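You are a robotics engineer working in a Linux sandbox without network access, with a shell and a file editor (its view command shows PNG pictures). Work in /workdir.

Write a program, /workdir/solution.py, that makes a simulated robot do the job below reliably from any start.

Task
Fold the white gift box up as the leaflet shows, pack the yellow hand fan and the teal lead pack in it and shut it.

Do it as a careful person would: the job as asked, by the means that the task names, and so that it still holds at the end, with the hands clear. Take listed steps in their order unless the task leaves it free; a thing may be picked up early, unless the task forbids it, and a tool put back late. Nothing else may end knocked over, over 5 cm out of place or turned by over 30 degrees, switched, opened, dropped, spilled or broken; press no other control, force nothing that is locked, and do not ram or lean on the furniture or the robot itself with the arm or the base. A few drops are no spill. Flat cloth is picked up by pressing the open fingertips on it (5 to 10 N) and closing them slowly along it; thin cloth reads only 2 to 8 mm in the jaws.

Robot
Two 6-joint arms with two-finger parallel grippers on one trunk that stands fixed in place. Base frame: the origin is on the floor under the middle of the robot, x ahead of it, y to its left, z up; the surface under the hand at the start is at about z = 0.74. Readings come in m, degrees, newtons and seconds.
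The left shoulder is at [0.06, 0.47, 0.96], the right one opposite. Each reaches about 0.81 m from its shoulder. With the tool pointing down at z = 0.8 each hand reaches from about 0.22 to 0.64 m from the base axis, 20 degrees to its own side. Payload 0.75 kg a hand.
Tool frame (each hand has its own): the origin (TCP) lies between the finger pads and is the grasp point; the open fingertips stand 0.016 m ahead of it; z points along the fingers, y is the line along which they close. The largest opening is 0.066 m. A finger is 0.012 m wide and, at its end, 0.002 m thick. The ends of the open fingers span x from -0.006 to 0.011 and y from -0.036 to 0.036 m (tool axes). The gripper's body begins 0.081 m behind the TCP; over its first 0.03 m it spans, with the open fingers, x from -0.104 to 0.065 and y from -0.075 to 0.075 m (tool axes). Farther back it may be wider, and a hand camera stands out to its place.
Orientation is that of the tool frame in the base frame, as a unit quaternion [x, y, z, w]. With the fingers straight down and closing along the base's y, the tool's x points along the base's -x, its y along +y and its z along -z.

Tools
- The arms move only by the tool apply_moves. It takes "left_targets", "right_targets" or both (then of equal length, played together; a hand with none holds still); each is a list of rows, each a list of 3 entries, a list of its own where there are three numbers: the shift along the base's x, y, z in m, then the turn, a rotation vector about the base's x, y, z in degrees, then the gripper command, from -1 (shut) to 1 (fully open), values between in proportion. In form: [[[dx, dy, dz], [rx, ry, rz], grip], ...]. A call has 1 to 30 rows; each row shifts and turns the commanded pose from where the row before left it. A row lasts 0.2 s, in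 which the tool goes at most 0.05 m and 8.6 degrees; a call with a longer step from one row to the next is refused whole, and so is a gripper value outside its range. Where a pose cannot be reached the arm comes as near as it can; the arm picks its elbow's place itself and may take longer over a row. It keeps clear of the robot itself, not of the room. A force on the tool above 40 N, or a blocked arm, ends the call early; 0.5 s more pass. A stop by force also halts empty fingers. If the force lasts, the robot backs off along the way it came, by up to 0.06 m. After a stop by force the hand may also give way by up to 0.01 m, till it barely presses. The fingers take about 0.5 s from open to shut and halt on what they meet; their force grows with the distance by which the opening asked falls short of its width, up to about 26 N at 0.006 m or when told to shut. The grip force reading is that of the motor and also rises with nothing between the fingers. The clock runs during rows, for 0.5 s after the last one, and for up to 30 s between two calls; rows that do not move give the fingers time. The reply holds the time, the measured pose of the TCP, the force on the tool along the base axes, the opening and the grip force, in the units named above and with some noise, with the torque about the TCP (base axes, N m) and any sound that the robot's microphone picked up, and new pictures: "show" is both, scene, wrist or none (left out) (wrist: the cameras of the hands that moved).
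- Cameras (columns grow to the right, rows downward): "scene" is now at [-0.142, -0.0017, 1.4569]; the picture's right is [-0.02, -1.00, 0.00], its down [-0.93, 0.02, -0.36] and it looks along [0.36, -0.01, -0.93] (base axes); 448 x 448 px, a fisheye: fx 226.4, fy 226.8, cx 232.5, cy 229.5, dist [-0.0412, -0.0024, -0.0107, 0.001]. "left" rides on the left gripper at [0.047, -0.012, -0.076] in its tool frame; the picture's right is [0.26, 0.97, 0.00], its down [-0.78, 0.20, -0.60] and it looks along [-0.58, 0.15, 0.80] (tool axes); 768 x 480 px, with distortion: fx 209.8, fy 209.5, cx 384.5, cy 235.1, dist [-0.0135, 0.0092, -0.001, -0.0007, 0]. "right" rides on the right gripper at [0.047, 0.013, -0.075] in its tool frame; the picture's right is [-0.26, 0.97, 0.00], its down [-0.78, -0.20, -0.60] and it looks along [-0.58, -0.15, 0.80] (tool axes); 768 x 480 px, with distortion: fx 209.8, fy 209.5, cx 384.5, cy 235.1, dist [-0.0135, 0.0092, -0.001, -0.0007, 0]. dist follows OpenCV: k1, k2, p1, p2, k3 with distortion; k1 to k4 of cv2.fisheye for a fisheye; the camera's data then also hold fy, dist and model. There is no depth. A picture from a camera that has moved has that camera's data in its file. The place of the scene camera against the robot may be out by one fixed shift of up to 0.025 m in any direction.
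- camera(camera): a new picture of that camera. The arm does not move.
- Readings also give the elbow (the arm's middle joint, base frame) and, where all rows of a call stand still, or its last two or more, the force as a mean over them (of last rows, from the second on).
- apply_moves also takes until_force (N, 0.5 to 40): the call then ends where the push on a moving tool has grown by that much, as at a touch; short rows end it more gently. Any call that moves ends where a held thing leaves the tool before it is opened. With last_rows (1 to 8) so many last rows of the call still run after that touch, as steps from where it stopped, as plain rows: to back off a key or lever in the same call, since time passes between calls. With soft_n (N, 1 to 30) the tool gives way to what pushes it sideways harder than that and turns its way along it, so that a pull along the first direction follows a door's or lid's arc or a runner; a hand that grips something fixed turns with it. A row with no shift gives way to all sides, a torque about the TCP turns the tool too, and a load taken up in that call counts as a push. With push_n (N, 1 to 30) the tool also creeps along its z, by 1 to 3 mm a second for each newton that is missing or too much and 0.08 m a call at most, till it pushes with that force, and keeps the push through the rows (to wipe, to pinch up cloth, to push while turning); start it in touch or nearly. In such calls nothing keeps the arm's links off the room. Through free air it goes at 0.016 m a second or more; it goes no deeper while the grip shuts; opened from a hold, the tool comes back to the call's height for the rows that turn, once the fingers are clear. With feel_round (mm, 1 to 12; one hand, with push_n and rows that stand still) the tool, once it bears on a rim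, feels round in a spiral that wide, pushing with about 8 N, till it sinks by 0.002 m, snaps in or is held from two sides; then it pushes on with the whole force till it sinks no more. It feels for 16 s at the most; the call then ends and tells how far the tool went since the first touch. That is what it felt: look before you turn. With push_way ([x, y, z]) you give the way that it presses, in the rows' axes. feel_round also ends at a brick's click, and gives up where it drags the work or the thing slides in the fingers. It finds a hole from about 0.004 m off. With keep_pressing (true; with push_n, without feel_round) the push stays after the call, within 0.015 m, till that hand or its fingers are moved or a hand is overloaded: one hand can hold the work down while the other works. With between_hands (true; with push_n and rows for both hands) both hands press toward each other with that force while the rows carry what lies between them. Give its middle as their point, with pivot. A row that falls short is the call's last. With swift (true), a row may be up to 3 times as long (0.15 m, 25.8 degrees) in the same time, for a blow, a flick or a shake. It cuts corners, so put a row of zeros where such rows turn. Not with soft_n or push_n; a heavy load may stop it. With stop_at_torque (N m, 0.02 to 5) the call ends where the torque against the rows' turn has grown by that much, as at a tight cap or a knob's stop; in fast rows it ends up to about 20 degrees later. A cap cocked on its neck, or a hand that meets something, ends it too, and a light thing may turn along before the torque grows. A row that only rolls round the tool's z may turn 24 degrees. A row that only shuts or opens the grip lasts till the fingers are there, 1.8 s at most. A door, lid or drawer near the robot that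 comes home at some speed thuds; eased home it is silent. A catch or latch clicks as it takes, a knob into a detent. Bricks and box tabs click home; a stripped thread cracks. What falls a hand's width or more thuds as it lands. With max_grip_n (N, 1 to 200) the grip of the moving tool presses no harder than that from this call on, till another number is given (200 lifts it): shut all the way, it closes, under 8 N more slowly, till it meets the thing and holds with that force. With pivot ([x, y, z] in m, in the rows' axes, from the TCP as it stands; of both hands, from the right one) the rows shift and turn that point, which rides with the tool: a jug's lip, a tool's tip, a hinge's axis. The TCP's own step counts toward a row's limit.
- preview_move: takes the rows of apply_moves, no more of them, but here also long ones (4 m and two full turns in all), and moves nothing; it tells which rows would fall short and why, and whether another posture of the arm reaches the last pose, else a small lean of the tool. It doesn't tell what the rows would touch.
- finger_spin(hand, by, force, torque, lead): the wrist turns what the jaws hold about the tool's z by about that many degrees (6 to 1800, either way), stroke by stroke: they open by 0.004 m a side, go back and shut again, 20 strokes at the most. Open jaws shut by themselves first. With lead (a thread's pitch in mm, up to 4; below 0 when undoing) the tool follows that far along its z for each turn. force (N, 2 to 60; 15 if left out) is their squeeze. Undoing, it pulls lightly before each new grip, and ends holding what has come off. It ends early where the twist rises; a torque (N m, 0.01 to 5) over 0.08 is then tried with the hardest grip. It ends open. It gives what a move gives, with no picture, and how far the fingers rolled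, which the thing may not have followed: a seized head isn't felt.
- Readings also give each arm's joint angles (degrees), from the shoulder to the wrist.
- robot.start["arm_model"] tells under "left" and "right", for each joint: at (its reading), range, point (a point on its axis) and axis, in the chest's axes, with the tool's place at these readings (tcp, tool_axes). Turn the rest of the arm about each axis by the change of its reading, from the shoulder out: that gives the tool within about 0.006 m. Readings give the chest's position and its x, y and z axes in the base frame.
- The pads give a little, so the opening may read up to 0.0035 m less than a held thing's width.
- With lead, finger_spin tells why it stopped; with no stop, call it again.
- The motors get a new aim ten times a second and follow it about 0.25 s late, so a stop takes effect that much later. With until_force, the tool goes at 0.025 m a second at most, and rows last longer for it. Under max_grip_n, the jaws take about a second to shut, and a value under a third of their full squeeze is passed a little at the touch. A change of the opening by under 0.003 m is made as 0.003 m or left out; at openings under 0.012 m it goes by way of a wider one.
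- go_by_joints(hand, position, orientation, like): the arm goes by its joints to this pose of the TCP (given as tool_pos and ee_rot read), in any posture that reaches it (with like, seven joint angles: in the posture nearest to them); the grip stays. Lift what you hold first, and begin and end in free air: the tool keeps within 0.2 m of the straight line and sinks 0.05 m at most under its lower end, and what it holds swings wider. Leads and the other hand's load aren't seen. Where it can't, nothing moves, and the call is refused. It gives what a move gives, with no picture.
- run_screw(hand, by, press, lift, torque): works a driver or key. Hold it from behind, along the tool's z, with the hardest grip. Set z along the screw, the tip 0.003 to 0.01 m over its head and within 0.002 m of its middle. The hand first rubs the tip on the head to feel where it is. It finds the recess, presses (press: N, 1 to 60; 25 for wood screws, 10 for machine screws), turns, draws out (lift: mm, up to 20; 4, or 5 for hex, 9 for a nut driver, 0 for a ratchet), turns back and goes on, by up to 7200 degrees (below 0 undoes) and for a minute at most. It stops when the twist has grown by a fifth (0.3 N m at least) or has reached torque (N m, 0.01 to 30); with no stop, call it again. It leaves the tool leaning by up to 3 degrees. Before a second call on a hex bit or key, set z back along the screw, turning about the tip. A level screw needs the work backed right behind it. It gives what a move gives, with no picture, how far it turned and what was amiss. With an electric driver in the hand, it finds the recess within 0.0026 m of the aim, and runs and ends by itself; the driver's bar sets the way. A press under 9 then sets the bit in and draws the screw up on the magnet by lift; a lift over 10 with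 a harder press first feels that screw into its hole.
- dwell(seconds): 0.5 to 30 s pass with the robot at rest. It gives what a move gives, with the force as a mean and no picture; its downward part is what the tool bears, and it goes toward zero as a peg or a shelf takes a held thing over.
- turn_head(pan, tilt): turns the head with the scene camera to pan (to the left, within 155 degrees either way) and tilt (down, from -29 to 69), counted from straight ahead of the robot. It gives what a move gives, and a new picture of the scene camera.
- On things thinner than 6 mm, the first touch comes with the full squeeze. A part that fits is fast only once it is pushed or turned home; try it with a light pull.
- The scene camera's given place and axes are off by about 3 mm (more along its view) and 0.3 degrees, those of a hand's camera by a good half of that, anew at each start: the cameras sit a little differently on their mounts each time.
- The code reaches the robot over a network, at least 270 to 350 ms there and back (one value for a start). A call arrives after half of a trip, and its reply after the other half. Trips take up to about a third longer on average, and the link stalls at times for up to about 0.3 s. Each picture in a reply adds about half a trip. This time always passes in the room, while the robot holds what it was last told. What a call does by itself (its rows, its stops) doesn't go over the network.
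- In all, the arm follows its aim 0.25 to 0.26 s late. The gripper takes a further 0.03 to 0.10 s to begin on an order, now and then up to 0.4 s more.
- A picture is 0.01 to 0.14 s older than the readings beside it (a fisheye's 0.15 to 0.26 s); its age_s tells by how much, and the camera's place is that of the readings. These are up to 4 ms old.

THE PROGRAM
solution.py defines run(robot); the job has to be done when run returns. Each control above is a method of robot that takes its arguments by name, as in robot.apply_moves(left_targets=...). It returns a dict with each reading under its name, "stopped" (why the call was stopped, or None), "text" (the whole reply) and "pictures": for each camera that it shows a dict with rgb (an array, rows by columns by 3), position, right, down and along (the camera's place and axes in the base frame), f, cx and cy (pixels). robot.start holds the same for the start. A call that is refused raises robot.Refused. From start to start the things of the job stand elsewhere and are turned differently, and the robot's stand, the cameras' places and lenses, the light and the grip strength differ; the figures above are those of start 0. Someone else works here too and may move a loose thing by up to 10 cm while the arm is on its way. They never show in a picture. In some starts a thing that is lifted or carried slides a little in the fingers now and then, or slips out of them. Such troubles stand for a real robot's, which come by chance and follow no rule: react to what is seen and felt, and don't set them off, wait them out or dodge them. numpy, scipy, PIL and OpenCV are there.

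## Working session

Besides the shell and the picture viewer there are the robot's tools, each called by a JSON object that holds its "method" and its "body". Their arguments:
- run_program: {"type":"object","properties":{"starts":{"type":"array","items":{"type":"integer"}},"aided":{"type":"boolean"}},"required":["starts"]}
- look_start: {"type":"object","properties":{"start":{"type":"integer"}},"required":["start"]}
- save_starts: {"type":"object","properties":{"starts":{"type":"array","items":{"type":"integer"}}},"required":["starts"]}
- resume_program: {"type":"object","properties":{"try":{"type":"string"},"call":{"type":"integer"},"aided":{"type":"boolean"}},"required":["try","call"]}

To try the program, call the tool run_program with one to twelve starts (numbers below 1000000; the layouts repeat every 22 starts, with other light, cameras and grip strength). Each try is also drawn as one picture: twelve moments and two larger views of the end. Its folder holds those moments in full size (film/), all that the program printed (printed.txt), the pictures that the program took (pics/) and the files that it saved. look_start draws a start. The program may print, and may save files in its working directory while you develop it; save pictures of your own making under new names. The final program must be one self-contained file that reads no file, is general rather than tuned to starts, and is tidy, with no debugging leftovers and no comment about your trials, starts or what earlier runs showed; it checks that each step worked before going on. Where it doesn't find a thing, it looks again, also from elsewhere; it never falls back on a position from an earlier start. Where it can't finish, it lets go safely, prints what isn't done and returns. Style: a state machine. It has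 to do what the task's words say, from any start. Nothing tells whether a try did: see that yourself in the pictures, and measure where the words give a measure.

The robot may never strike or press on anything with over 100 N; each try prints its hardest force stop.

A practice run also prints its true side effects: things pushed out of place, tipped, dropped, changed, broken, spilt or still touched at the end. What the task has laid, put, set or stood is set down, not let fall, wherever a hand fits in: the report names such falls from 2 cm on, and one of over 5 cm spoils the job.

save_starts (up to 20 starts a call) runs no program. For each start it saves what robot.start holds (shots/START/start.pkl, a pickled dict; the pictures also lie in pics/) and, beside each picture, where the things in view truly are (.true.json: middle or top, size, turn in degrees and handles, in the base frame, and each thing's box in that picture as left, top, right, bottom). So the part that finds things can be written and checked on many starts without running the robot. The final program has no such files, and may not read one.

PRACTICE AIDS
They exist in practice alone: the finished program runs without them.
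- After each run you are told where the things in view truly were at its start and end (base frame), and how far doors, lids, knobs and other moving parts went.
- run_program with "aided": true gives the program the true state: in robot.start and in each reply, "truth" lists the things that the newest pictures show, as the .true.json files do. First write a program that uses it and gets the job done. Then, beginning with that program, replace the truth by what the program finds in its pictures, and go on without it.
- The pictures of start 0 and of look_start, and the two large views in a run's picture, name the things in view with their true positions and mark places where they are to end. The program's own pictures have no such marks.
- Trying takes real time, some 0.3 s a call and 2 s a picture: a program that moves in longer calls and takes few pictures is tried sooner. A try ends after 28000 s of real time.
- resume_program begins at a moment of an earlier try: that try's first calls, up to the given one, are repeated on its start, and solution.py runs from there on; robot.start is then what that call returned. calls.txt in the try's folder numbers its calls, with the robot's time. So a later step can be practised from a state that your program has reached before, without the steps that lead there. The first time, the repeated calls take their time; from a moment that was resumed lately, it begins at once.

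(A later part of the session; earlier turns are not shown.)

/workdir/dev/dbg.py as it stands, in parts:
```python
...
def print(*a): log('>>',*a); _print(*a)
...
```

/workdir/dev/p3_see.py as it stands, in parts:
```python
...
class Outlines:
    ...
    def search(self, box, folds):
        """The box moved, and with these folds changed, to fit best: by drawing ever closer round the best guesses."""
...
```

```bash
cd /workdir && cat dev/p7_pack.py dev/p9_run.py
```

```text
# ---------------------------------------------------------------- packing

GRIPPER_CORNERS = np.array([(x, s * y, -z) for s in (1, -1) for x, y, z in (
    (-104, 22, 104), (65, 22, 88), (-33, 75, 94), (28, 75, 94), (-32, 56, 66), (32, 56, 66))])
LOW, HIGH = 18, 102     # how high a thing is carried over the table, and over the box's walls


def strain(hand, pose):
    """How ill a pose suits the arm: a wrist near its stop or straight, a stretched elbow, or a gripper near the trunk."""
    q = pose.joints(hand)
    if q is None:
        return 1000
    corners = pose.tip + GRIPPER_CORNERS @ pose.axes.T
    room = np.hypot(np.maximum(corners[:, 0] - TRUNK_X, 0), np.maximum(corners[:, 2] - TRUNK_Z, 0)).min()
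    return abs(q[5]) / 10 + 5 * np.maximum([2 * (abs(q[5]) - 160), 45 - q[2], 18 - q[4], 2 * (26 - room)], 0).sum()


class Grip:
    """A hand's way to hold a thing that lies at `place`: which way round (flip, 1 or -1), and leaning how far outward."""

    def __init__(self, hand, thing, place, flip, away):
        self.hand, self.thing, self.place, self.away = hand, thing, place, away
        self.axes = to_matrix(rot_z(-place[2]) @ Y * away) @ tool_axes(lean(0, -10), Y * flip)
        self.tip = thing.grip + 25 * abs(self.axes[2, 1]) * UP

    def pose(self, place, gap=0, rise=0, cant=(0, 0, 0)):
        R = rot_z(place[2])
        return Pose([place[0], place[1], TABLE + rise] + R @ self.tip, R @ to_matrix(cant) @ self.axes, gap)


def best_grip(thing, place, goals, cant):
    """Of the ways to hold a thing and the goals to set it down at, those that suit the arm best."""
    def awkwardness(way):
        grip, goal = way
        return 3 * grip.away + strain(hand, grip.pose(grip.place)) + strain(hand, grip.pose(goal, cant=cant))

    hand = 'left' if place[1] > 0 else 'right'
    grips = [Grip(hand, thing, place + [0, 0, turn], flip, away) for turn in thing.yaws for flip in (1, -1) for away in (0, 12, 22)]
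    return min(((grip, goal) for grip in grips for goal in goals), key=awkwardness)


class Packing(Folding):

    def __init__(self, robot):
        super().__init__(robot)
        self.places = {}    # where each thing was last seen or put
        self.load = None    # the grip on the thing that is carried

    def seek(self, thing):
        """Where a thing lies, as the cameras see it from one place or another."""
        for x, y, spin in ((330, 380, 0), (380, 160, 0), (460, 480, 45), (330, 300, 90)):
            self.travel({hand: lookout(hand, x, y * s, 230, spin) for hand, s in SIDE.items()})
            quality, place = max((find_thing(thing, self.view(camera)) for camera in CAMERAS), key=lambda find: find[0])
            if quality > 0.45:
                return place
        raise Trouble(f'the {thing.name} is nowhere to be seen')

    def locate(self, thing):
        if thing not in self.places:
            self.places[thing] = self.seek(thing)
        return self.places[thing]

    def lies_still(self, grip, slack):
        """Has the hand's camera find the thing, and tells whether it lies where the grip expects it."""
        thing = grip.thing
        quality, seen = find_thing(thing, self.view(grip.hand), grip.place, self.inside(grip.place))
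        if quality < 0.25:
            self.places.pop(thing, None)
            return False
        turn = thing.turn(grip.place, seen)
        shift = np.linalg.norm(seen[:2] - grip.place[:2])
        self.places[thing] = grip.place = np.array([*seen[:2], grip.place[2] + turn])
        return shift < slack and abs(turn) < slack

    def take(self, thing, goals, cant=(0, 0, 0)):
        """Picks a thing up so that it can be set down at one of the goals. Gives the grip and that goal."""
        for _ in range(8):
            grip, goal = best_grip(thing, self.locate(thing), goals, cant)
            hand, above = grip.hand, grip.pose(grip.place, OPEN, 62)
            now = self.goal[hand]
            if np.linalg.norm(above.tip - now.tip) > 45 or np.linalg.norm(to_vector(above.axes @ now.axes.T)) > 25:
                self.travel({hand: above})
            else:
                self.move({hand: above}, rest=2)
            if not self.lies_still(grip, 7):
                continue
            self.move({hand: grip.pose(grip.place, OPEN, 45)})
            self.settle(hand)
            if not self.lies_still(grip, 6):
                continue
            room = 16 if self.inside(grip.place) else 26
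            self.move({hand: [grip.pose(grip.place, gap) for gap in (thing.width + room, 0)]}, step=12, rest=4)
            if self.holds(grip):
                self.load = grip
                del self.places[thing]
                return grip, goal
            self.move({hand: [grip.pose(grip.place, OPEN, rise) for rise in (0, 0, 62)]}, step=15)
        raise Trouble(f'the {thing.name} could not be picked up')

    def holds(self, grip):
        return abs(self.gap(grip.hand) - grip.thing.width) < 7

    def bear(self, grip, path, **options):
        """Moves a held thing, and makes sure that it is still in the jaws."""
        self.move({grip.hand: path}, **options)
        if not self.holds(grip):
            raise Trouble(f'the {grip.thing.name} has slipped out of the jaws')

    def fetch(self, grip, goal, rise=LOW):
        """Carries a thing level over the table, turning it the way that the wrist can go."""
        hand, place = grip.hand, grip.place
        before, after = (within_reach(hand, grip.pose(at)).joints(hand) for at in (place, goal))
        if before is None or after is None:
            raise Trouble('a pose is out of reach')
        turn, turned = wrap(goal[2] - place[2]), SIDE[hand] * (after - before) @ [-1, 0, 0, 0, 0, 1]
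        end = [*goal[:2], place[2] + turn + 360 * round((turned - turn) / 360)]
        self.bear(grip, within_reach(hand, grip.pose(place, 0, rise)), step=8)
        self.bear(grip, [within_reach(hand, grip.pose(stage, 0, rise)) for stage in np.linspace(place, end, 7)[1:]], step=25)

    def lower(self, grip, pose):
        """Lowers a thing toward a pose till it is borne, which is sooner if it has slid in the jaws. Gives the pose reached."""
        for rise in (11, 5, 0):
            self.bear(grip, pose.but(rise * UP), step=5, rest=1)
            early = self.pose(grip.hand).tip[2] - self.goal[grip.hand].tip[2]
            if early > 2.5:
                return pose.but((rise + early) * UP)
        return pose

    def release(self, grip, pose):
        """Opens the jaws a little, and draws them back along the fingers and up."""
        pose = pose.but(gap=self.gap(grip.hand) + 10)
        self.move({grip.hand: pose}, rest=2)
        self.load = None
        back = pose.but(-35 * pose.axes[:, 2])
        self.move({grip.hand: [back, within_reach(grip.hand, back.but(65 * UP))]}, step=15, rest=1)

    def put_down(self, grip, place):
        self.settle(grip.hand)
        self.release(grip, self.lower(grip, grip.pose(place, 0, 1)))
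        self.places[grip.thing] = place

    def in_the_way(self, thing):
        """Whether a thing lies where the hands will work, or where the blank passes on its way to the middle."""
        place = self.locate(thing)
        points = np.vstack(thing.solids(place))
        swept = any((np.abs(box.local(points)[:, :2]) < [80, 295]).all(1).any() for box in self.box.on_the_way(MIDDLE, 6))
        return swept or np.abs(points[:, 1]).min() < thing.clear or place[0] < TRUNK_X + 130

    def clear_table(self):
        for thing in filter(self.in_the_way, THINGS):
            y = np.sign(self.places[thing][1]) * (thing.clear + 55)
            grip, goal = self.take(thing, [np.array([420, y, yaw]) for yaw in (0, 180)])
            self.fetch(grip, goal)
            self.put_down(grip, goal)

    def in_box(self, x, y, yaw):
        return np.array([*self.box.point(x, y, 0)[:2], self.box.place[2] + yaw])

    def inside(self, place, margin=0):
        return (np.abs(self.box.local([*place[:2], TABLE])[:2]) < np.add([HALF_W, HALF_L], margin)).all()

    def seen_inside(self, thing):
        """Looks down into the box, and tells whether the thing is there."""
        x, y, yaw = self.box.place
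        self.travel({'left': within_reach('left', lookout('left', x, y + 100, 190, 90 - yaw))})
        quality, place = find_thing(thing, self.view('left'), self.box.place, shaded=True)
        self.go_aside('left')
        if quality > 0.3 and self.inside(place):
            self.places[thing] = place
        return thing in self.places

    def bedded(self, thing):
        """Whether the thing lies about where it belongs in the box, and clear of the flap's way."""
        bed, place = self.in_box(*thing.bed), self.places[thing]
        room = self.box.local(np.vstack(thing.solids(place)))[:, 0].min() + HALF_W
        return np.linalg.norm(place[:2] - bed[:2]) < thing.leeway and abs(thing.turn(bed, place)) < 25 and room > 2

    def lay(self, thing):
        """Takes a thing from wherever it lies, and sets it down on its bed in the box."""
        grip, _ = self.take(thing, [self.in_box(*thing.bed)], thing.cant)
        hand = grip.hand
        self.inspect([OTHER[hand]])
        bed, beside = self.in_box(*thing.bed), self.in_box(0, 260 * SIDE[hand], thing.bed[2])

        def at(place, rise):
            return grip.pose(place, 0, rise + CARD + thing.prop, thing.cant)

        if self.inside(grip.place, (400, 90)):
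            self.fetch(grip, bed, HIGH)
        else:
            self.fetch(grip, beside)
            self.bear(grip, at(beside, HIGH), step=35)
        self.bear(grip, within_reach(hand, at(bed, HIGH)), step=35)
        self.settle(hand)
        self.bear(grip, [at(bed, 40), at(bed, 18)], step=12, rest=1)
        pose = self.lower(grip, at(bed, 0))
        if thing.nudge:
            pose = pose.but(self.box.axes @ X * thing.nudge)
            self.bear(grip, pose, step=4, rest=2)
        self.release(grip, pose)
        self.confirm()

    def pack(self, thing):
        """Lays a thing in the box, a second time if it lies badly. One that has slipped onto its bed is left there."""
        for _ in range(2):
            if thing not in self.places and self.seen_inside(thing) and self.bedded(thing):
                return
            self.lay(thing)
        if not self.seen_inside(thing):
            raise Trouble(f'the {thing.name} is not in the box')

# ---------------------------------------------------------------- the state machine

class Job(Shutting):

    def back_off(self):
        """Puts back what is carried, lets go of the box, and draws both hands back along their fingers."""
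        self.recover(HANDS)
        grip, self.load = self.load, None
        if grip and self.holds(grip):
            self.travel({grip.hand: grip.pose(grip.place, 0, LOW)})
            self.put_down(grip, grip.place)
        paths = {}
        for hand in HANDS:
            pose = self.pose(hand).but(gap=min(self.gap(hand) + 16, OPEN))
            paths[hand] = [pose, within_reach(hand, pose.but(-60 * pose.axes[:, 2] * (pose.tip[2] < TABLE + 250)))]
        self.move({hand: path[0] for hand, path in paths.items()}, rest=2, sliding=True, max_grip_n=200)
        self.move(paths, step=15, sliding=True)
        if self.box:
            self.go_aside(*HANDS)

    def regroup(self):
        """After trouble: backs off, finds out how the box stands now, and fetches it back if it has strayed."""
        self.back_off()
        if self.box:
            changing = [name for name in FOLDS if abs(self.plan.folds[name] - self.box.folds[name]) > 15]
            self.inspect(CAMERAS, changing, trust=0)
            strayed = (np.abs(self.box.place - WORK) > ([50, 65, 15] if self.latched else [30, 35, 10])).any()
            if strayed and 'back' in self.creased and self.box.folds['lid'] < -60:
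                hand = min(HANDS, key=self.way_to_wing)
                self.take_wing(hand)
                self.carry(hand, WORK)
                self.confirm()


def step(action, *arguments):
    return lambda job: action(job, *arguments)


# state: (action, next state, state after trouble). An action raises Trouble where a check fails, and may name the next state.
STATES = {
    'find the box': (Job.survey, 'clear the table', None),
    'clear the table': (Job.clear_table, 'centre the flat box', None),
    'centre the flat box': (Job.centre_blank, 'fold the back wall', None),
    'fold the back wall': (Job.fold_back_wall, 'fold the front wall', None),
    'fold the front wall': (Job.fold_front_wall, 'turn in the back ears', None),
    'turn in the back ears': (step(Job.turn_in_ears, 'back'), 'turn in the front ears', None),
    'turn in the front ears': (step(Job.turn_in_ears, 'front'), 'squeeze the front ears', None),
    'squeeze the front ears': (Job.squeeze_front_ears, 'fold the left side', None),
    'fold the left side': (step(Job.fold_side, 'left'), 'fold the right side', None),
    'fold the right side': (step(Job.fold_side, 'right'), 'pack the lead pack', None),
    'pack the lead pack': (step(Job.pack, LEAD_PACK), 'pack the hand fan', None),
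    'pack the hand fan': (step(Job.pack, HAND_FAN), 'fold the wings in', None),
    'fold the wings in': (Job.fold_wings, 'swing the lid over', 'return to the lid'),
    'swing the lid over': (Job.swing_lid, 'tuck the flap in', 'return to the lid'),
    'tuck the flap in': (Job.tuck_flap, 'press the lid shut', 'return to the lid'),
    'press the lid shut': (Job.press_lid, None, 'return to the lid'),
    'return to the lid': (Job.return_to_lid, 'fold the wings in', None),
}
TRIES = 4


def still_to_do(state):
    return [state] + still_to_do(STATES[state][1]) if state else []


def run(robot):
    job, state, troubles, upset = Job(robot), 'find the box', Counter(), False
    while state and troubles[state] < TRIES:
        action, following, fallback = STATES[state]
        try:
            if upset:
                job.regroup()
            upset = False
            state = action(job) or following
        except Trouble as trouble:
            print(f'Trouble in "{state}": {trouble}.')
            troubles[state] += 1
            upset = True
            if troubles[state] < TRIES:
                state = fallback or state
    if state is None:
        print('Done: the box is folded, packed and shut.')
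        return
    try:
        job.back_off()
    except Trouble as trouble:
        print(f'The hands could not be taken clear: {trouble}.')
    print('Not done: ' + ', '.join(still_to_do(state)) + '.')
```

```bash
cd /workdir && cat dev/p8_lid.py; cat mk mr; cat dev/b1.py dev/b3.py
```

```text
# ---------------------------------------------------------------- shutting
# The left hand works the lid while the right one holds the box. Lid angles here are counted from the table behind
# the box: 90 is upright and 180 shut. The lid has no catch: the spring of the flap against the front wall holds it.

LID_HINGE, LID = np.array([HALF_W, 0, HEIGHT + CARD / 2]), 104.5
STAND = np.array([374.0, 0, 0])


class Shutting(Packing):

    def lid_frames(self, lid, flap=0, box=None):
        return (box or self.box).but({'lid': lid - 90, 'flap': flap}).frames()

    def wing_jaws(self, hand, lid, y, gap, under=0, box=None):
        """The jaws astride the lid and a wing from the side, with one finger that far under the lid."""
        return self.at(hand, [188, y, -CARD / 2 - under], -Y, UP, gap, -1, frame=self.lid_frames(lid, box=box)['lid'])

    def flap_grip(self, lid, flap, gap=0, out=0):
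        return self.at('left', [271, 95 + out, 0], -Y, UP, gap, frame=self.lid_frames(lid, flap)['flap'])

    def astride(self, point, tool, finger, force):
        """Open jaws over the edge between lid and flap, with the front (1) or the rear (-1) fingertip at the point."""
        along = arc(0, X, tool, 1) * cos(27) - Y * sin(27)
        return self.at('left', point - 22 * Y + 2.8 * UP, along, arc(0, X, tool - 90, 1), OPEN, finger, force)

    def on_flap(self, lid, flap, reach, push=0):
        inward = arc(0, X, lid + flap + 90, 1)
        return self.astride(arc(arc(LID_HINGE, X, lid, LID), X, lid + flap, reach) - inward * CARD / 2, 270, 1, inward * push)

    def on_lid(self, lid, tool, reach, push=0):
        inward = arc(0, X, lid + 90, 1)
        return self.astride(arc(LID_HINGE, X, lid, reach) - inward * CARD / 2, tool, -1, inward * push)

    def roof_angles(self):
        """The lid's angle and the flap's fold, from the two fingertips that squeeze them."""
        def touching(hinge, tip):
            x, _, z = tip - hinge
            return atan2(z, x) % 360 + atan2(2.7, np.hypot(x, z))

        pose = self.pose('left')
        front, rear = sorted((self.box.local(pose.tip + s * pose.axes[:, 1] * pose.gap / 2) for s in (1, -1)), key=lambda tip: tip[0])
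        lid = touching(LID_HINGE, rear)
        return lid, touching(arc(LID_HINGE, X, lid, LID), front) - lid

    def fold_wings(self):
        """Squeezes both wings onto the lid, sets the box square by them, and raises the lid."""
        def clamp(hand, lid, box=None):
            return self.wing_jaws(hand, lid, 84, 10, box=box)

        self.confirm()
        lid = self.box.folds['lid'] + 90
        self.plan = self.box.but({'lid': -36}, STAND)
        self.travel({hand: self.wing_jaws(hand, lid, 160, 58, 14) for hand in HANDS})
        self.move({hand: [self.wing_jaws(hand, lid, 104, 58, 14), self.wing_jaws(hand, lid + 10, 84, 44), clamp(hand, max(lid, 22))]
                   for hand in HANDS}, step=10, rest=3)
        self.move({hand: [clamp(hand, 22, box) for box in self.box.on_the_way(STAND, 4)] for hand in HANDS}, step=6, turn=2, rest=1)
        self.move({hand: [clamp(hand, angle, self.plan) for angle in (33, 44, 55)] for hand in HANDS}, step=8, rest=1)
        self.box = self.plan
        self.unclamp_wing('left')
        self.box.folds.update({'left wing': 90, 'right wing': 160})
        self.look(['scene', 'left'], place_doubt=(6, 6, 3), folds={'lid': 5})
        self.box.folds['right wing'] = 90
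        if abs(self.box.folds['lid'] + 36) > 15:
            raise Trouble('the lid has not come up')

    def unclamp_wing(self, hand):
        self.move({hand: [self.wing_jaws(hand, 55, *at) for at in ((84, 44, 3), (112, 50, 6), (160, 50, 6))]}, step=8, sliding=True)

    def hold_rim(self):
        """Presses the right side wall down by its front end, out of the wing's way."""
        rim = self.at('right', [-45, 108, HEIGHT + 7.5], lean(67), -X)
        self.move({'right': [self.at('right', [-30, 140, 170], lean(30), -X), rim.but(self.mirror('right') @ [0, 15, 25]), rim.but(10 * UP)]}, rest=1)
        self.settle('right')
        self.move({'right': [rim, rim.but(force=-11 * UP)]}, step=4, rest=1)

    def swing_lid(self):
        """Takes the lid over by the flap, and swings it over the box while creasing the flap."""
        grip = partial(self.flap_grip, 55, self.box.folds['flap'])
        self.move({'left': grip(60, 60)}, rest=1)
        self.settle('left')
        self.move({'left': [grip(60), grip()]}, step=12, rest=3)
        self.check_pinch('left', 'flap')
        self.plan = self.box.but({'lid': 10, 'flap': 47})
        self.unclamp_wing('right')
        self.hold_rim()
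        for angles in ((75, 20), (95, 50), (108, 75), (116, 98), (108, 75), (102, 58)):
            self.move({'left': self.flap_grip(*angles)}, step=10, rest=1)
            self.check_pinch('left', 'flap')
        self.move({'left': [self.flap_grip(100, 54, 50, out) for out in (0, 45)]}, step=15, rest=1)
        self.box = self.plan

    def tuck_flap(self):
        """Squeezes flap and lid together till the flap clears the front wall, and lowers the flap into the box."""
        self.look(CAMERAS, place_doubt=(5, 5, 2), folds={'lid': 5, 'flap': 5})
        rest = np.array([self.box.folds['lid'] + 90, self.box.folds['flap']])
        self.plan = self.box.but({'lid': 90, 'flap': 90})
        first = self.on_flap(*rest, 48)
        self.move({'left': [self.goal['left'].but(60 * UP), first.but(32 * UP), first.but(18 * UP)]}, rest=1)
        self.settle('left')
        self.move({'left': first}, step=6)
        for *angles, reach, push in ((101, 50, 49, 0.3), (110, 58, 50, 0.6), (117, 70, 52, 1.1), (119, 85, 53, 1.7), (120, 100, 54, 2.1)):
            self.move({'left': self.on_flap(*np.maximum(angles, rest), reach, push)}, step=6, rest=1, sliding=True)
        self.move({'left': self.goal['left'].but(gap=42)}, rest=6, sliding=True, max_grip_n=6)
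        lid, flap = self.roof_angles()
        if flap < 105:
            raise Trouble('the flap is not folded far enough to clear the front wall')
        roof = self.pose('left').but(gap=42, force=self.box.axes @ [0.3, 0, -1.2])
        rim = self.goal['right'].but(force=(0, 0, 0))
        self.move({'right': [rim, rim.but(self.mirror('right') @ [0, 40, 30])]}, step=15)
        for angle in np.linspace(lid, 147, 4)[1:]:
            self.move({'left': roof.turned(self.box.point(*LID_HINGE), self.box.axes @ Y * (lid - angle))}, step=6, rest=1, sliding=True)
        if self.roof_angles()[0] < 132:
            raise Trouble('the lid is stuck')
        self.move({'left': [self.on_lid(153, 288, 62, 1.5), self.on_lid(158, 280, 75, 1.5)]}, step=6, rest=1, sliding=True, max_grip_n=200)

    def press_lid(self):
        """Presses the lid shut, and sees that it stays so."""
        self.plan = self.box.but({'lid': 90, 'flap': 90})
        for stage in ((165, 275, 80, 1.5), (175, 272, 80, 2), (180, 270, 80, 4), (180, 270, 80, 10)):
            self.move({'left': self.on_lid(*stage)}, step=6, rest=1, sliding=True)
            if self.pose('left').tip[2] - self.goal['left'].tip[2] > 15:
                raise Trouble('the lid does not go down')
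        self.call('dwell', seconds=3)
        self.move({'left': self.goal['left'].but(60 * UP, force=(0, 0, 0))}, step=10, rest=2)
        self.go_aside(*HANDS)
        self.inspect(HANDS, ['lid'])
        if self.box.folds['lid'] < 55 or not self.lid_lies_flat():
            raise Trouble('the lid has sprung open')

    def lid_lies_flat(self):
        """Looks from behind the box whether the mat shows where a lid that is 4 degrees ajar would hide it."""
        x, y, _ = self.box.place
        self.travel({'left': within_reach('left', lookout('left', x + 60, y + 75, 130, 150))})
        view = self.view('left')
        self.go_aside('left')
        R, t = self.lid_frames(176)['lid']
        edge = np.linspace([233, -80, 0], [233, 40, 0], 30) @ R.T + t
        return is_mat(view.colours(view.pixels(edge)[None])).mean() > 0.5

    def return_to_lid(self):
        """Picks the state to go on from by how the lid stands, and puts the hands where that state needs them."""
        if self.box.folds['lid'] > 55:
            self.travel({'left': self.on_lid(145, 275, 80)})
            return 'press the lid shut'
        if self.box.folds['lid'] > -5 and self.box.folds['flap'] > 30:
            self.hold_rim()
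            return 'tuck the flap in'
        return 'fold the wings in'

#!/bin/bash
cd /workdir/dev; cat "$@" > ../solution.py; python3 -m py_compile ../solution.py
#!/bin/bash
# mr BODY [RUN CALL] : build with the debug harness, optionally from a saved moment
cd /workdir/dev; ST=""
if [ -n "$2" ]; then python3 state.py $2 $3; ST=st.py; fi
../mk p[1-9]*_*.py $ST dbg.py $1.py
def body(m): pass
LAY=[(365,-142),(305,-15),(312,18),(331,29),(338,-105),(341,78),(259,34),(337,9),(296,-35),(299,-58),(323,2),(291,80),(318,58),(332,-47),(254,22),(297,-46),(283,-63),(281,18),(287,-13),(329,-56),(282,-70),(286,-5)]
def install(m,plans):
    k=int(np.argmin([np.hypot(x-m.tb[0],y-m.tb[1]) for x,y in LAY])); todo=[list(p) for p in plans.get(k,[])]; log('layout',k,todo)
    def hook(s,control,a):
        for p in todo:
            state,tag,n,what=p
            if n<0 or state not in getattr(s,'now','') or not s.tag.startswith(tag) or control!='apply_moves': continue
            p[2]-=1
            if n: continue
            log('@@ INJECT',s.n,p)
            if what=='T':
                s.hook=None; s.recover(HANDS); s.hook=hook; raise Trouble('injected')
            if what[0]=='drop':
                for key in a:
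                    if key.endswith('targets'):
                        for row in a[key][int(what[1]*len(a[key])):]: row[2]=0.7
                        a[key]+=[[[0,0,0],[0,0,0],g] for g in (0.7,0.7,-1,-1,-1)][:30-len(a[key])]
    m.hook=hook
    for p in todo:
        if p[3][0]=='shift':
            p[2]=-1; name=[n for n in STATES if p[0] in n][0]; act,*r=STATES[name]
            def shifted(job,act=act,p=p,done=[]):
                if not done: done.append(1); log('@@ INJECT',job.n,p); job.box=job.plan=job.box.but(place=job.box.place+p[3][1])
                return act(job)
            STATES[name]=(shifted,*r)
def body(m):
    install(m,{
    2:[('back wall','crease_bac',10,'T'),('lead','bear<lay',2,('drop',0))],
    3:[('back ears','turn_in_ea',1,'T'),('hand fan','bear<lay',2,('drop',0))],
    4:[('right side','seat_side',0,'T'),('lead','bear<lay',1,('drop',0))],
    5:[('lead','bear<lay',1,('drop',0.6)),('hand fan','bear<lay',1,('drop',0.55))],
    6:[('front wall','fold_front',2,'T'),('hand fan','bear<lay',1,('drop',0.8))],
    7:[('lead','bear<lay',1,('drop',0.9)),('wings','',0,('shift',[-20,-50,8]))],
    8:[('squeeze','squeeze_fr',1,'T'),('hand fan','bear<lay',1,('drop',0))],
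    9:[('hand fan','bear<fetch',1,('drop',0.5)),('press','press_lid',1,'T')],
    10:[('lead','bear<lay',1,('drop',0.45)),('swing','swing_lid',4,'T')],
    11:[('hand fan','bear<lay',1,('drop',0.4)),('tuck','tuck_flap',5,'T')],
    12:[('lead','bear<lay',2,('drop',0.3)),('wings','fold_wings',1,'T')],
    13:[('back wall','crease_bac',7,'T'),('hand fan','bear<lay',2,('drop',0.3))],
    })
```

```bash
cd /workdir && grep -n "" runs/081_start75/dbg.txt | sed -n '/^[0-9]*:.*30[5-9] /,$p' | grep -v "^[0-9]*:[0-9]* [a-z]" | cut -c1-240 | tail -40; cat runs/081_start75/printed.txt | tail
```

```text
255:#305 bear<lay l e[-1  0  0] w33.3 | fan=(395,-2,805,94,18)
256:#306 bear<lower l e[-1  0 -1] w33.3 | fan=(395,-1,798,94,18)
257:#307 bear<lower l e[-1  0  2] w33.3 | fan=(396,-2,795,94,18)
258:#308 bear<lower l e[0 0 3] w33.3 | fan=(396,-1,791,94,15)
259:#309 release<lay l e[ 0 -1  7] | fan=(396,1,785,94,11)
260:#310 release<lay l e[-1  2  5] | 
261:  insp(200+12421* 201+12422) 313 t698 [388.  11.   4.] err [-0.6 -0.2 -0.6] lid=-85/-84 lw=87/81 rw=96/89
262:  . seen hand fan left 0.83 [399.  -12.8  92.8] err [  1.7 -16.2]
263:  . seen hand fan right 1.11 [390.6   2.1  97.6] err [-6.7 -1.3]
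264:  !! 319 None ['left hand out of reach, approached as far as the arm can: row 8 (row 8: the arm would meet the other arm; short by 0.016 m and 7.0 degrees)']
265:>> Trouble in "pack the hand fan": go_by_joints was refused: it found no way there; nothing moved.
266:>> Trouble in "pack the hand fan": go_by_joints was refused: it found no way there; nothing moved.
267:>> Trouble in "pack the hand fan": go_by_joints was refused: it found no way there; nothing moved.
268:>> The hands could not be taken clear: go_by_joints was refused: it found no way there; nothing moved.
269:>> Not done: pack the hand fan, fold the wings in, swing the lid over, tuck the flap in, press the lid shut.
Trouble in "pack the hand fan": the hand fan has slipped out of the jaws.
Trouble in "pack the hand fan": go_by_joints was refused: it found no way there; nothing moved.
Trouble in "pack the hand fan": go_by_joints was refused: it found no way there; nothing moved.
Trouble in "pack the hand fan": go_by_joints was refused: it found no way there; nothing moved.
The hands could not be taken clear: go_by_joints was refused: it found no way there; nothing moved.
Not done: pack the hand fan, fold the wings in, swing the lid over, tuck the flap in, press the lid shut.
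n320 real 937 (387, 9, 4.0, 0) lid=-84
```

```bash
cd /workdir && cat dev/dbg.py; cat dev/lg.py; cat dev/dall
```

```text
import pickle,time,traceback,sys,base64
np.set_printoptions(precision=1,suppress=True,linewidth=200)
def short(n): return n if ' ' not in n else ''.join(w[0] for w in n.split())
TN={'back wall':'back','front wall':'front','lid':'lid','tuck flap':'flap'}
for _h in HANDS:
    for a,b in(('front ear','front ear'),('back ear','back ear'),('lid wing','wing'),('outer wall','outer'),('wall top','top'),('inner wall','inner')): TN[_h+' '+a]=_h+' '+b
def caller():
    f=sys._getframe(2); n=[]
    while f and len(n)<2:
        if f.f_code.co_name[0]not in'_<' and f.f_code.co_name not in('move','call','view','body','run','run_path','act','go_aside','inspect','roof_angles','lies_still','pinches'): n.append(f.f_code.co_name[:10])
        f=f.f_back
    return '<'.join(n)
OUT=[]; M=[]
def log(*a): OUT.append(' '.join(map(str,a)))
Plain=Job; _ft=find_thing; _print=print
def find_thing(t,v,*a,**k):
    q,p=_ft(t,v,*a,**k); m=M[0]; tr=[x for k,x in m.tt.items() if t.name.split()[-1] in k]
    log('  . seen',t.name,v.name,'%.2f'%q,p,'err %s'%(p[:2]-m.gauge[:2]-np.array(tr[0]['centre'][:2])*1000) if tr and p is not None else ''); return q,p
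def print(*a): log('>>',*a); _print(*a)
class Job(Plain):
    KEEP=('aim','lean','trim','clicks','latched','near','far','creased','tf','tb','tt','gauge')
    def __init__(s,robot):
        s.n0=0; s.log=[]; s.tag=''; s.tf={}; s.tb=None; s.last={}; s.tt={}; s.gauge=np.zeros(3); M[:]=[s]; s.hook=None
        Plain.__init__(s,robot); s.t0=time.time(); s.truth(robot.start)
        if 'STATE' in globals(): s.restore(*STATE)
        body(s)
    @property
    def n(s): return s.n0+len(s.log)
    def truth(s,r):
        for t in r.get('truth') or []:
            n=t['name'].replace('white gift box','').strip(); s.tt[n]=t
            if 'now' in t: s.tf[TN.get(n,n)]=t['now']
            if n=='': s.tb=(round(t['centre'][0]*1000),round(t['centre'][1]*1000),t['yaw']+90,t.get('tilt'))
    def changes(s):
        now={short(k):round(v) for k,v in s.tf.items()}; now['box']=s.tb
        for n,t in s.tt.items():
            if 'fan' in n or 'pack' in n: now[n.split()[-1]]=tuple(round(c*1000) for c in t['centre'])+(round(t['yaw']),round(t.get('tilt') or 0))
        d={k:v for k,v in now.items() if (s.last.get(k) is None or np.abs(np.array(v[:5],float)-s.last[k]).max()>1.5 if k in('box','fan','pack') else abs(v-s.last.get(k,0))>1)}; s.last.update(d)
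        return ' '.join('%s=%s'%kv for kv in sorted(d.items())).replace(', ',',')
    def call(s,control,**a):
        s.tag=caller()
        if s.hook: s.hook(s,control,a)
        r=Plain.call(s,control,**a); s.truth(r)
        s.log.append(dict(tag=s.tag,control=control,r=r,goal={h:vars(g) for h,g in s.goal.items()},error=dict(s.sight.error),tf=dict(s.tf),tb=s.tb,tt=dict(s.tt),n=s.n+1,gauge=s.gauge,state=pickle.dumps(s.state())))
        snd=[l for l in r['text'].split('\n') if 'sound' in l or 'click' in l or 'hear' in l or 'reach' in l]
        if snd or r['stopped']: log('  !!',s.n,r['stopped'],snd)
        return r
    def move(s,paths,**k):
        Plain.move(s,paths,**k); c=s.changes() if s.tb else ''; t=''
        for h in paths:
            if s.box is None: break
            p=s.pose(h); e=(p.tip-s.goal[h].tip)@s.mirror(h)
            if 'travel' not in s.tag or np.abs(e).max()>6: t+=' %s e%s'%(h[0],e.round().astype(int))+(' w%.1f'%p.gap if s.goal[h].gap<10 and p.gap>.3 else '')
        if t or c: log('#%d'%s.n,s.tag+t,'|',c)
    def pinches(s,h):
        ok=Plain.pinches(s,h)
        if not ok: log('  . MISSED',caller())
        return ok
    def roof_angles(s):
        r=Plain.roof_angles(s); log('  . roof %.0f %.0f'%r); return r
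    def tell(s,what):
        b=s.box
        if s.log: s.log[-1]['state']=pickle.dumps(s.state())
        log('  '+what,s.n,'t%.0f'%s.reply['time_s'],b.place.round(),'err %s'%(b.place-s.gauge-s.tb[:3]) if s.tb else '',' '.join('%s=%.0f'%(short(f),a)+('/%.0f'%s.tf[f] if f in s.tf else '') for f,a in b.folds.items() if abs(a)>5 and f not in s.latched))
    def fit(s,views,box,*a,**k):
        n=Plain.fit(s,views,box,*a,**k); s.fits=getattr(s,'fits',[])[-2:]+[(n,box,views)]; return n
    def look(s,*a,**k): Plain.look(s,*a,**k); s.tell('look(%d)'%s.fits[-1][0])
    def inspect(s,cameras,*a,**k):
        s.fits=[]; Plain.inspect(s,cameras,*a,**k); O=Outlines(s.fits[0][2])
        s.tell('insp(%s)'%' '.join('%d+%d%s'%(n,O.score(b),'*'*(b is s.box)) for n,b,_ in s.fits))
    def state(s):
        d={k:getattr(s,k) for k in s.KEEP}
        d.update(goal={h:vars(g) for h,g in s.goal.items()},error=s.sight.error,box=s.box and vars(s.box),plan=s.plan and vars(s.plan),same=s.box is s.plan,places={t.name:p for t,p in s.places.items()}); return d
    def restore(s,blob,n):
        d=pickle.loads(base64.b64decode(blob)); s.n0=n
        s.goal={h:Pose(**g) for h,g in d['goal'].items()}; s.sight.error=d['error']; s.box=Box(**d['box']); s.plan=s.box if d.get('same',1) else Box(**d['plan'])
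        vars(s).update({k:d[k] for k in s.KEEP if k in d}); s.places={t:d['places'][t.name] for t in THINGS if d['places'].get(t.name) is not None}; s.changes()
        if 'latched' not in d: s.latched={f for f,a in s.box.folds.items() if a==90 and f not in('lid','flap') and 'wing' not in f}
    def done(s):
        if s.log: s.log[-1]['state']=pickle.dumps(s.state())
        pickle.dump(s.log,open('log.pkl','wb')); open('dbg.txt','w').write('\n'.join(OUT)+'\n'); _print('n%d'%s.n,'real %.0f'%(time.time()-s.t0),s.tb,'lid=%.0f'%s.tf.get('lid',0))
_fit=Sight.fit
def fit_logged(s,*a,**k):
    n=_fit(s,*a,**k)
    if k.get('learn'):
        m=M[0]; m.gauge=a[1].place-m.tb[:3] if m.tb else m.gauge; log('  survey',n,a[1].place,'gauge',m.gauge)
    return n
Sight.fit=fit_logged
def wrap_state(name,action):
    def act(job):
        job.now=name; log('==',name,job.n,'t%.0f'%job.reply['time_s'])
        if job.log: job.log[-1]['state']=pickle.dumps(job.state())
        return action(job)
    return act
for _k,(_a,*_r) in list(STATES.items()): STATES[_k]=(wrap_state(_k,_a),*_r)
def begin(state,until=None):
    STATES['find the box']=(lambda job:state,None,None)
    if until: STATES[until]=(STATES[until][0],None,STATES[until][2])
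_run=run
def run(robot):
    try: _run(robot)
    except Exception: print(traceback.format_exc().strip().split('\n')[-1][:200],[f.name+':%d'%f.lineno for f in traceback.extract_tb(sys.exc_info()[2])][1:])
    finally: M[0].done()
"""lg.py RUN a b [names] : per-call forces, tips and true folds"""
import sys,glob
exec(open('/workdir/dev/viewer.py').read().split("if __name__")[0])
np.set_printoptions(precision=1,suppress=True,linewidth=200)
L=pickle.load(open(sorted(glob.glob(f'/workdir/runs/{sys.argv[1]}*'))[-1]+'/log.pkl','rb'))
sh=lambda n: n if ' ' not in n else ''.join(w[0] for w in n.split())
for l in L:
    if int(sys.argv[2])<=l['n']<=int(sys.argv[3]):
        r=l['r']; st=pickle.loads(l['state']); b=Box(**st['box']); _,P=logged(l) if l['tb'] else (0,{})
        print(l['n'],l['tag'][:14].ljust(14),'t%.0f'%r['time_s'],*['%s %s g%.1f F%s'%(h[0],b.local(P[h].tip),P[h].gap,np.round(r[h+'_ft_force']).astype(int)) for h in HANDS],l['tb'],*['%s=%.0f'%(sh(k),v) for k,v in l['tf'].items() if sh(k) in sys.argv[4:]])
#!/bin/bash
# dall LAYOUTS STEPS : dry runs, two at a time
cd /workdir; echo $1 | tr ',' '\n' | xargs -P2 -I{} sh -c "OMP_NUM_THREADS=1 timeout 120 python3 dev/dry.py {} '$2' > /tmp/dry_{}.txt 2>&1"; for i in $(echo $1 | tr ',' ' '); do grep -v '^time' /tmp/dry_$i.txt | cut -c1-220; done
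```

```bash
cd /workdir && cat > dev/q1.py <<'E'
import sys,glob,re
for d in sorted(glob.glob('/workdir/runs/%s_*'%sys.argv[1])):
    L=open(d+'/dbg.txt').read().split('\n'); last={}
    for i,l in enumerate(L):
        for k,v in re.findall(r'(fan|pack)=(\([^)]*\))',l): last[k]=v
        if l.startswith('  insp'): box=re.search(r'\[[^]]*\]',l).group(0)
        if '. seen' in l and L[i-1].startswith('  insp') and 'left' in l:
            k='fan' if 'fan' in l else 'pack'
            print(d[-2:],l.strip(),'| true',last.get(k),'box',box,'| next:',L[i+1][:40])
E
python3 dev/q1.py 081 | cut -c1-220
```

```text
68 . seen hand fan left 0.84 [385.1 -14.9  94.8] err [ -0.9 -11.1] | true (381,0,786,96,12) box [378.  -7.   4.] | next: == fold the wings in 294 t689
70 . seen lead pack left 0.78 [395.9  49.7 179. ] err [-1.4 -3.9] | true (394,50,754,179,90) box [388.  -2.   0.] | next: == pack the hand fan 348 t789
70 . seen hand fan left 0.84 [392.9 -10.8  91. ] err [-1.4 -5.5] | true (390,-8,787,91,12) box [388.  -2.   0.] | next: == fold the wings in 373 t841
71 . seen lead pack left 0.81 [382.9  46.4   4.8] err [ 0.5 -2.6] | true (375,49,753,-175,0) box [379.  -5.   4.] | next: == pack the hand fan 343 t759
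71 . seen hand fan left 0.83 [387.7  -7.6  90.4] err [ 2.3 -7.7] | true (378,-1,786,92,12) box [379.  -5.   4.] | next: == fold the wings in 389 t852
72 . seen lead pack left 0.68 [396.1  40.9   9.6] err [-1.1 -4.6] | true (392,50,753,9,0) box [399. -12.   9.] | next: == pack the hand fan 281 t646
72 . seen hand fan left 0.84 [407.8  -9.5  98.3] err [-1.4 -6. ] | true (404,0,786,98,12) box [404. -13.   7.] | next: == fold the wings in 328 t740
73 . seen hand fan left 0.84 [394.6  -7.6  89.4] err [ 0.  -7.8] | true (399,2,787,90,13) box [389.  -1.  -1.] | next: @@ INJECT 302 ['wings', '', -1, ('shift'
75 . seen lead pack left 0.72 [391.3  61.9   2.2] err [ 0.  -3.6] | true (390,63,753,-177,0) box [387.  11.   4.] | next: == pack the hand fan 268 t617
75 . seen hand fan left 0.83 [399.  -12.8  92.8] err [  1.7 -16.2] | true (396,1,785,94,11) box [388.  11.   4.] | next:   . seen hand fan right 1.11 [390.6   2.
76 . seen lead pack left 0.00 None | true (398,37,751,0,0) box [387. 169.   0.] | next:   . seen lead pack scene 0.69 [408.4  37
76 . seen lead pack left 0.23 [156.2 320.4   7.3] err [-242.    84.6] | true (399,234,751,0,0) box [366. 377.   6.] | next: >> Trouble in "pack the lead pack": the 
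77 . seen lead pack left 0.69 [392.5  57.5 184. ] err [-0.2 -4.7] | true (391,65,753,4,0) box [386.   5.   1.] | next: == pack the hand fan 270 t626
78 . seen hand fan left 0.84 [389.  -20.8  94.4] err [  1.9 -12.5] | true (378,-15,785,94,11) box [383.  -9.   5.] | next: == fold the wings in 299 t677
```

```bash
cd /workdir && for s in 69 79 74; do echo "--- $s"; awk '/INJECT/{f=1} f' runs/081_start$s/dbg.txt | cut -c1-210 | head -32; done
```

```text
--- 69
@@ INJECT 139 ['back ears', 'turn_in_ea', -1, 'T']
>> Trouble in "turn in the back ears": injected.
#144 back_off<regroup l e[0 0 0] r e[-1  0 -2] | lbe=71 rbe=69
#145 back_off<regroup l e[-1  0 -1] r e[ 1 -2  2] | back=75 box=(345,3,1.0,0) lbe=45 lid=-85 rbe=44
  insp(509+30625 530+30722* 513+30361) 149 t325 [346.   5.   1.] err [ 0.1 -0.5  0.6] front=88/92 back=75/75 lid=-84/-85 lfe=-40/-40 lbe=44/45 lw=80/81 rfe=-39/-40 rbe=44/44 rw=85/87
>> Trouble in "turn in the back ears": a pose is out of reach.
#152 back_off<regroup l e[0 0 0] r e[0 0 0] | 
#153 back_off<regroup l e[-1  1  0] r e[-1  0 -1] | 
  insp(573+33171 572+33174 575+33172*) 157 t336 [345.   5.   1.] err [-0.4 -0.5  0.6] front=91/92 back=74/75 lid=-84/-85 lfe=-40/-40 lbe=46/45 lw=80/81 rfe=-39/-40 rbe=45/44 rw=86/87
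>> Trouble in "turn in the back ears": a pose is out of reach.
#160 back_off<regroup l e[0 0 0] r e[-1 -1  1] | 
#161 back_off<regroup l e[-1  1 -1] r e[ 0 -1  0] | 
  insp(578+33310* 578+33308 579+33310) 165 t348 [345.   5.   1.] err [-0.3 -0.5  0.6] front=91/92 back=74/75 lid=-84/-85 lfe=-40/-40 lbe=47/45 lw=80/81 rfe=-39/-40 rbe=45/44 rw=86/87
>> Trouble in "turn in the back ears": a pose is out of reach.
#168 back_off l e[0 0 0] r e[-2 -2 -3] | 
#169 back_off l e[ 0  2 -1] r e[ 0 -3  0] | 
>> Not done: turn in the back ears, turn in the front ears, squeeze the front ears, fold the left side, fold the right side, pack the lead pack, pack the hand fan, fold the wings in, swing the lid over, tuck th
--- 79
@@ INJECT 96 ['back wall', 'crease_bac', -1, 'T']
>> Trouble in "fold the back wall": injected.
#101 back_off<regroup l e[-1  0  0] r e[-1 -3  2] | back=37 box=(287,-5,3.0,0) lid=-52 lw=62
#102 back_off<regroup l e[0 0 0] r e[0 0 0] | 
  insp(391+31467 392+31473 392+31489*) 106 t220 [288.  -6.   2.] err [ 0.9 -0.3  0.1] back=36/37 lid=-51/-51 lw=62/62 rw=89/88
== fold the back wall 106 t220
>> Trouble in "fold the back wall": a pose is out of reach.
#109 back_off<regroup l e[0 0 0] r e[0 2 0] | 
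#110 back_off<regroup l e[-1  2 -1] r e[ 0  2 -3] | 
  insp(403+31678 402+31687* 403+31688) 114 t233 [288.  -6.   2.] err [ 1.  -0.2  0.1] back=36/37 lid=-51/-51 lw=62/62 rw=89/88
== fold the back wall 114 t233
>> Trouble in "fold the back wall": a pose is out of reach.
#117 back_off<regroup l e[ 0  0 -2] r e[0 0 0] | 
#118 back_off<regroup l e[-2  1 -4] r e[-1  1 -3] | 
  insp(393+31369 396+31362* 395+31363) 122 t245 [288.  -6.   2.] err [ 1.1 -0.2  0.1] back=36/37 lid=-51/-51 lw=62/62 rw=88/88
== fold the back wall 122 t245
>> Trouble in "fold the back wall": a pose is out of reach.
#125 back_off l e[-1  0  0] r e[-1  1 -2] | 
#126 back_off l e[-2  0 -3] r e[ 0  2 -3] | 
>> Not done: fold the back wall, fold the front wall, turn in the back ears, turn in the front ears, squeeze the front ears, fold the left side, fold the right side, pack the lead pack, pack the hand fan, fold 
--- 74
@@ INJECT 160 ['squeeze', 'squeeze_fr', -1, 'T']
>> Trouble in "squeeze the front ears": injected.
#165 back_off<regroup l e[1 1 0] r e[-2  2  3] | box=(384,-5,-2.0,1) front=87 lfe=134 rfe=142
#166 back_off<regroup l e[ 2  2 -1] r e[-3  3  1] | back=79 box=(367,-5,-2.0,27) front=73 lfe=121 rfe=135
#167 travel<back_off | box=(347,-5,-1.0,0) lfe=94 rfe=96
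  insp(538+30556 538+30561 538+30564*) 171 t391 [351.  -2.  -1.] err [-0.2  0.8 -0.2] front=86/73 back=73/79 lid=-76/-90 lfe=68/94 lbe=81/80 lw=80/81 rfe=73/96 rbe=80/80 rw=93/90
#172 travel<take_wing | back=74 lid=-77
#174 take_wing<regroup r e[-1  0  0] w0.9 | rw=88
#175 carry<regroup r e[-4  1 -2] w0.9 | back=78 box=(384,-5,0.0,0)
#176 carry<regroup r e[0 0 2] w0.9 | 
#177 carry<regroup r e[ 0  0 -5] | 
  insp(279+18468* 279+18470) 181 t412 [387.  -3.   0.] err [-0.1  1.3 -0.1] front=74/73 back=76/77 lid=-77/-78 lfe=69/93 lbe=79/80 lw=82/81 rfe=74/96 rbe=79/80 rw=88/87
== squeeze the front ears 181 t412
#184 squeeze_fr l e[2 2 0] r e[ 5  4 -1] | back=76 box=(375,-12,0.0,0) front=70 lfe=137 rfe=144
#185 squeeze_fr l e[3 1 1] r e[2 3 0] | box=(362,-13,1.0,0) lfe=94 rfe=96
  insp(270+19135* 268+19135 269+19134) 189 t433 [366. -10.   1.] err [-0.3  0.6 -0.4] front=74/70 back=74/76 lid=-77/-78 lfe=88/94 lbe=78/80 lw=81/81 rfe=88/96 rbe=79/80 rw=89/87
== fold the left side 189 t433
#190 travel<hold | front=74 lid=-79
#191 hold<pin r e[ 0  0 -1] | 
  insp(126+8668* 125+8668) 192 t443 [365. -11.   1.] err [-0.4  0.  -0.5] front=74/74 back=74/75 lid=-78/-79 lfe=88/94 lbe=79/80 lw=81/81 rfe=88/96 rbe=79/80 rw=90/87
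#195 scoop<crease_sid l e[-2  0 -1] | 
#196 scoop<crease_sid l e[-2  6 -3] | li=54 lt=4
#197 scoop<crease_sid l e[ 0  2 -1] | li=74 lt=6
#198 scoop<crease_sid l e[ 0 -2  2] w0.9 | box=(361,-16,0.0,0) li=78 lo=3
#199 crease_sid<fold_side l e[-3  0 -3] w0.9 | back=74 lbe=89 li=7 lo=87 lt=-4
#200 crease_sid<fold_side l e[ 0  2 -3] | lbe=85 li=29 lo=76 lt=0
#201 crease_sid<fold_side l e[ 1  2 -3] w1.2 | lbe=88 li=7 lo=85 lt=4
#202 crease_sid<fold_side l e[ 0 -3 -1] w1.5 | lbe=81 li=0 lo=6 lt=100
#203 crease_sid<fold_side l e[ 0 -1  0] | li=16 lo=30 lt=52
#204 crease_sid<fold_side l e[ 0  1 -2] | 
#205 roll_side<fold_side l e[-2  1 -1] | 
#206 roll_side<fold_side l e[ 1  1 -2] | li=32 lo=45 lt=59
```

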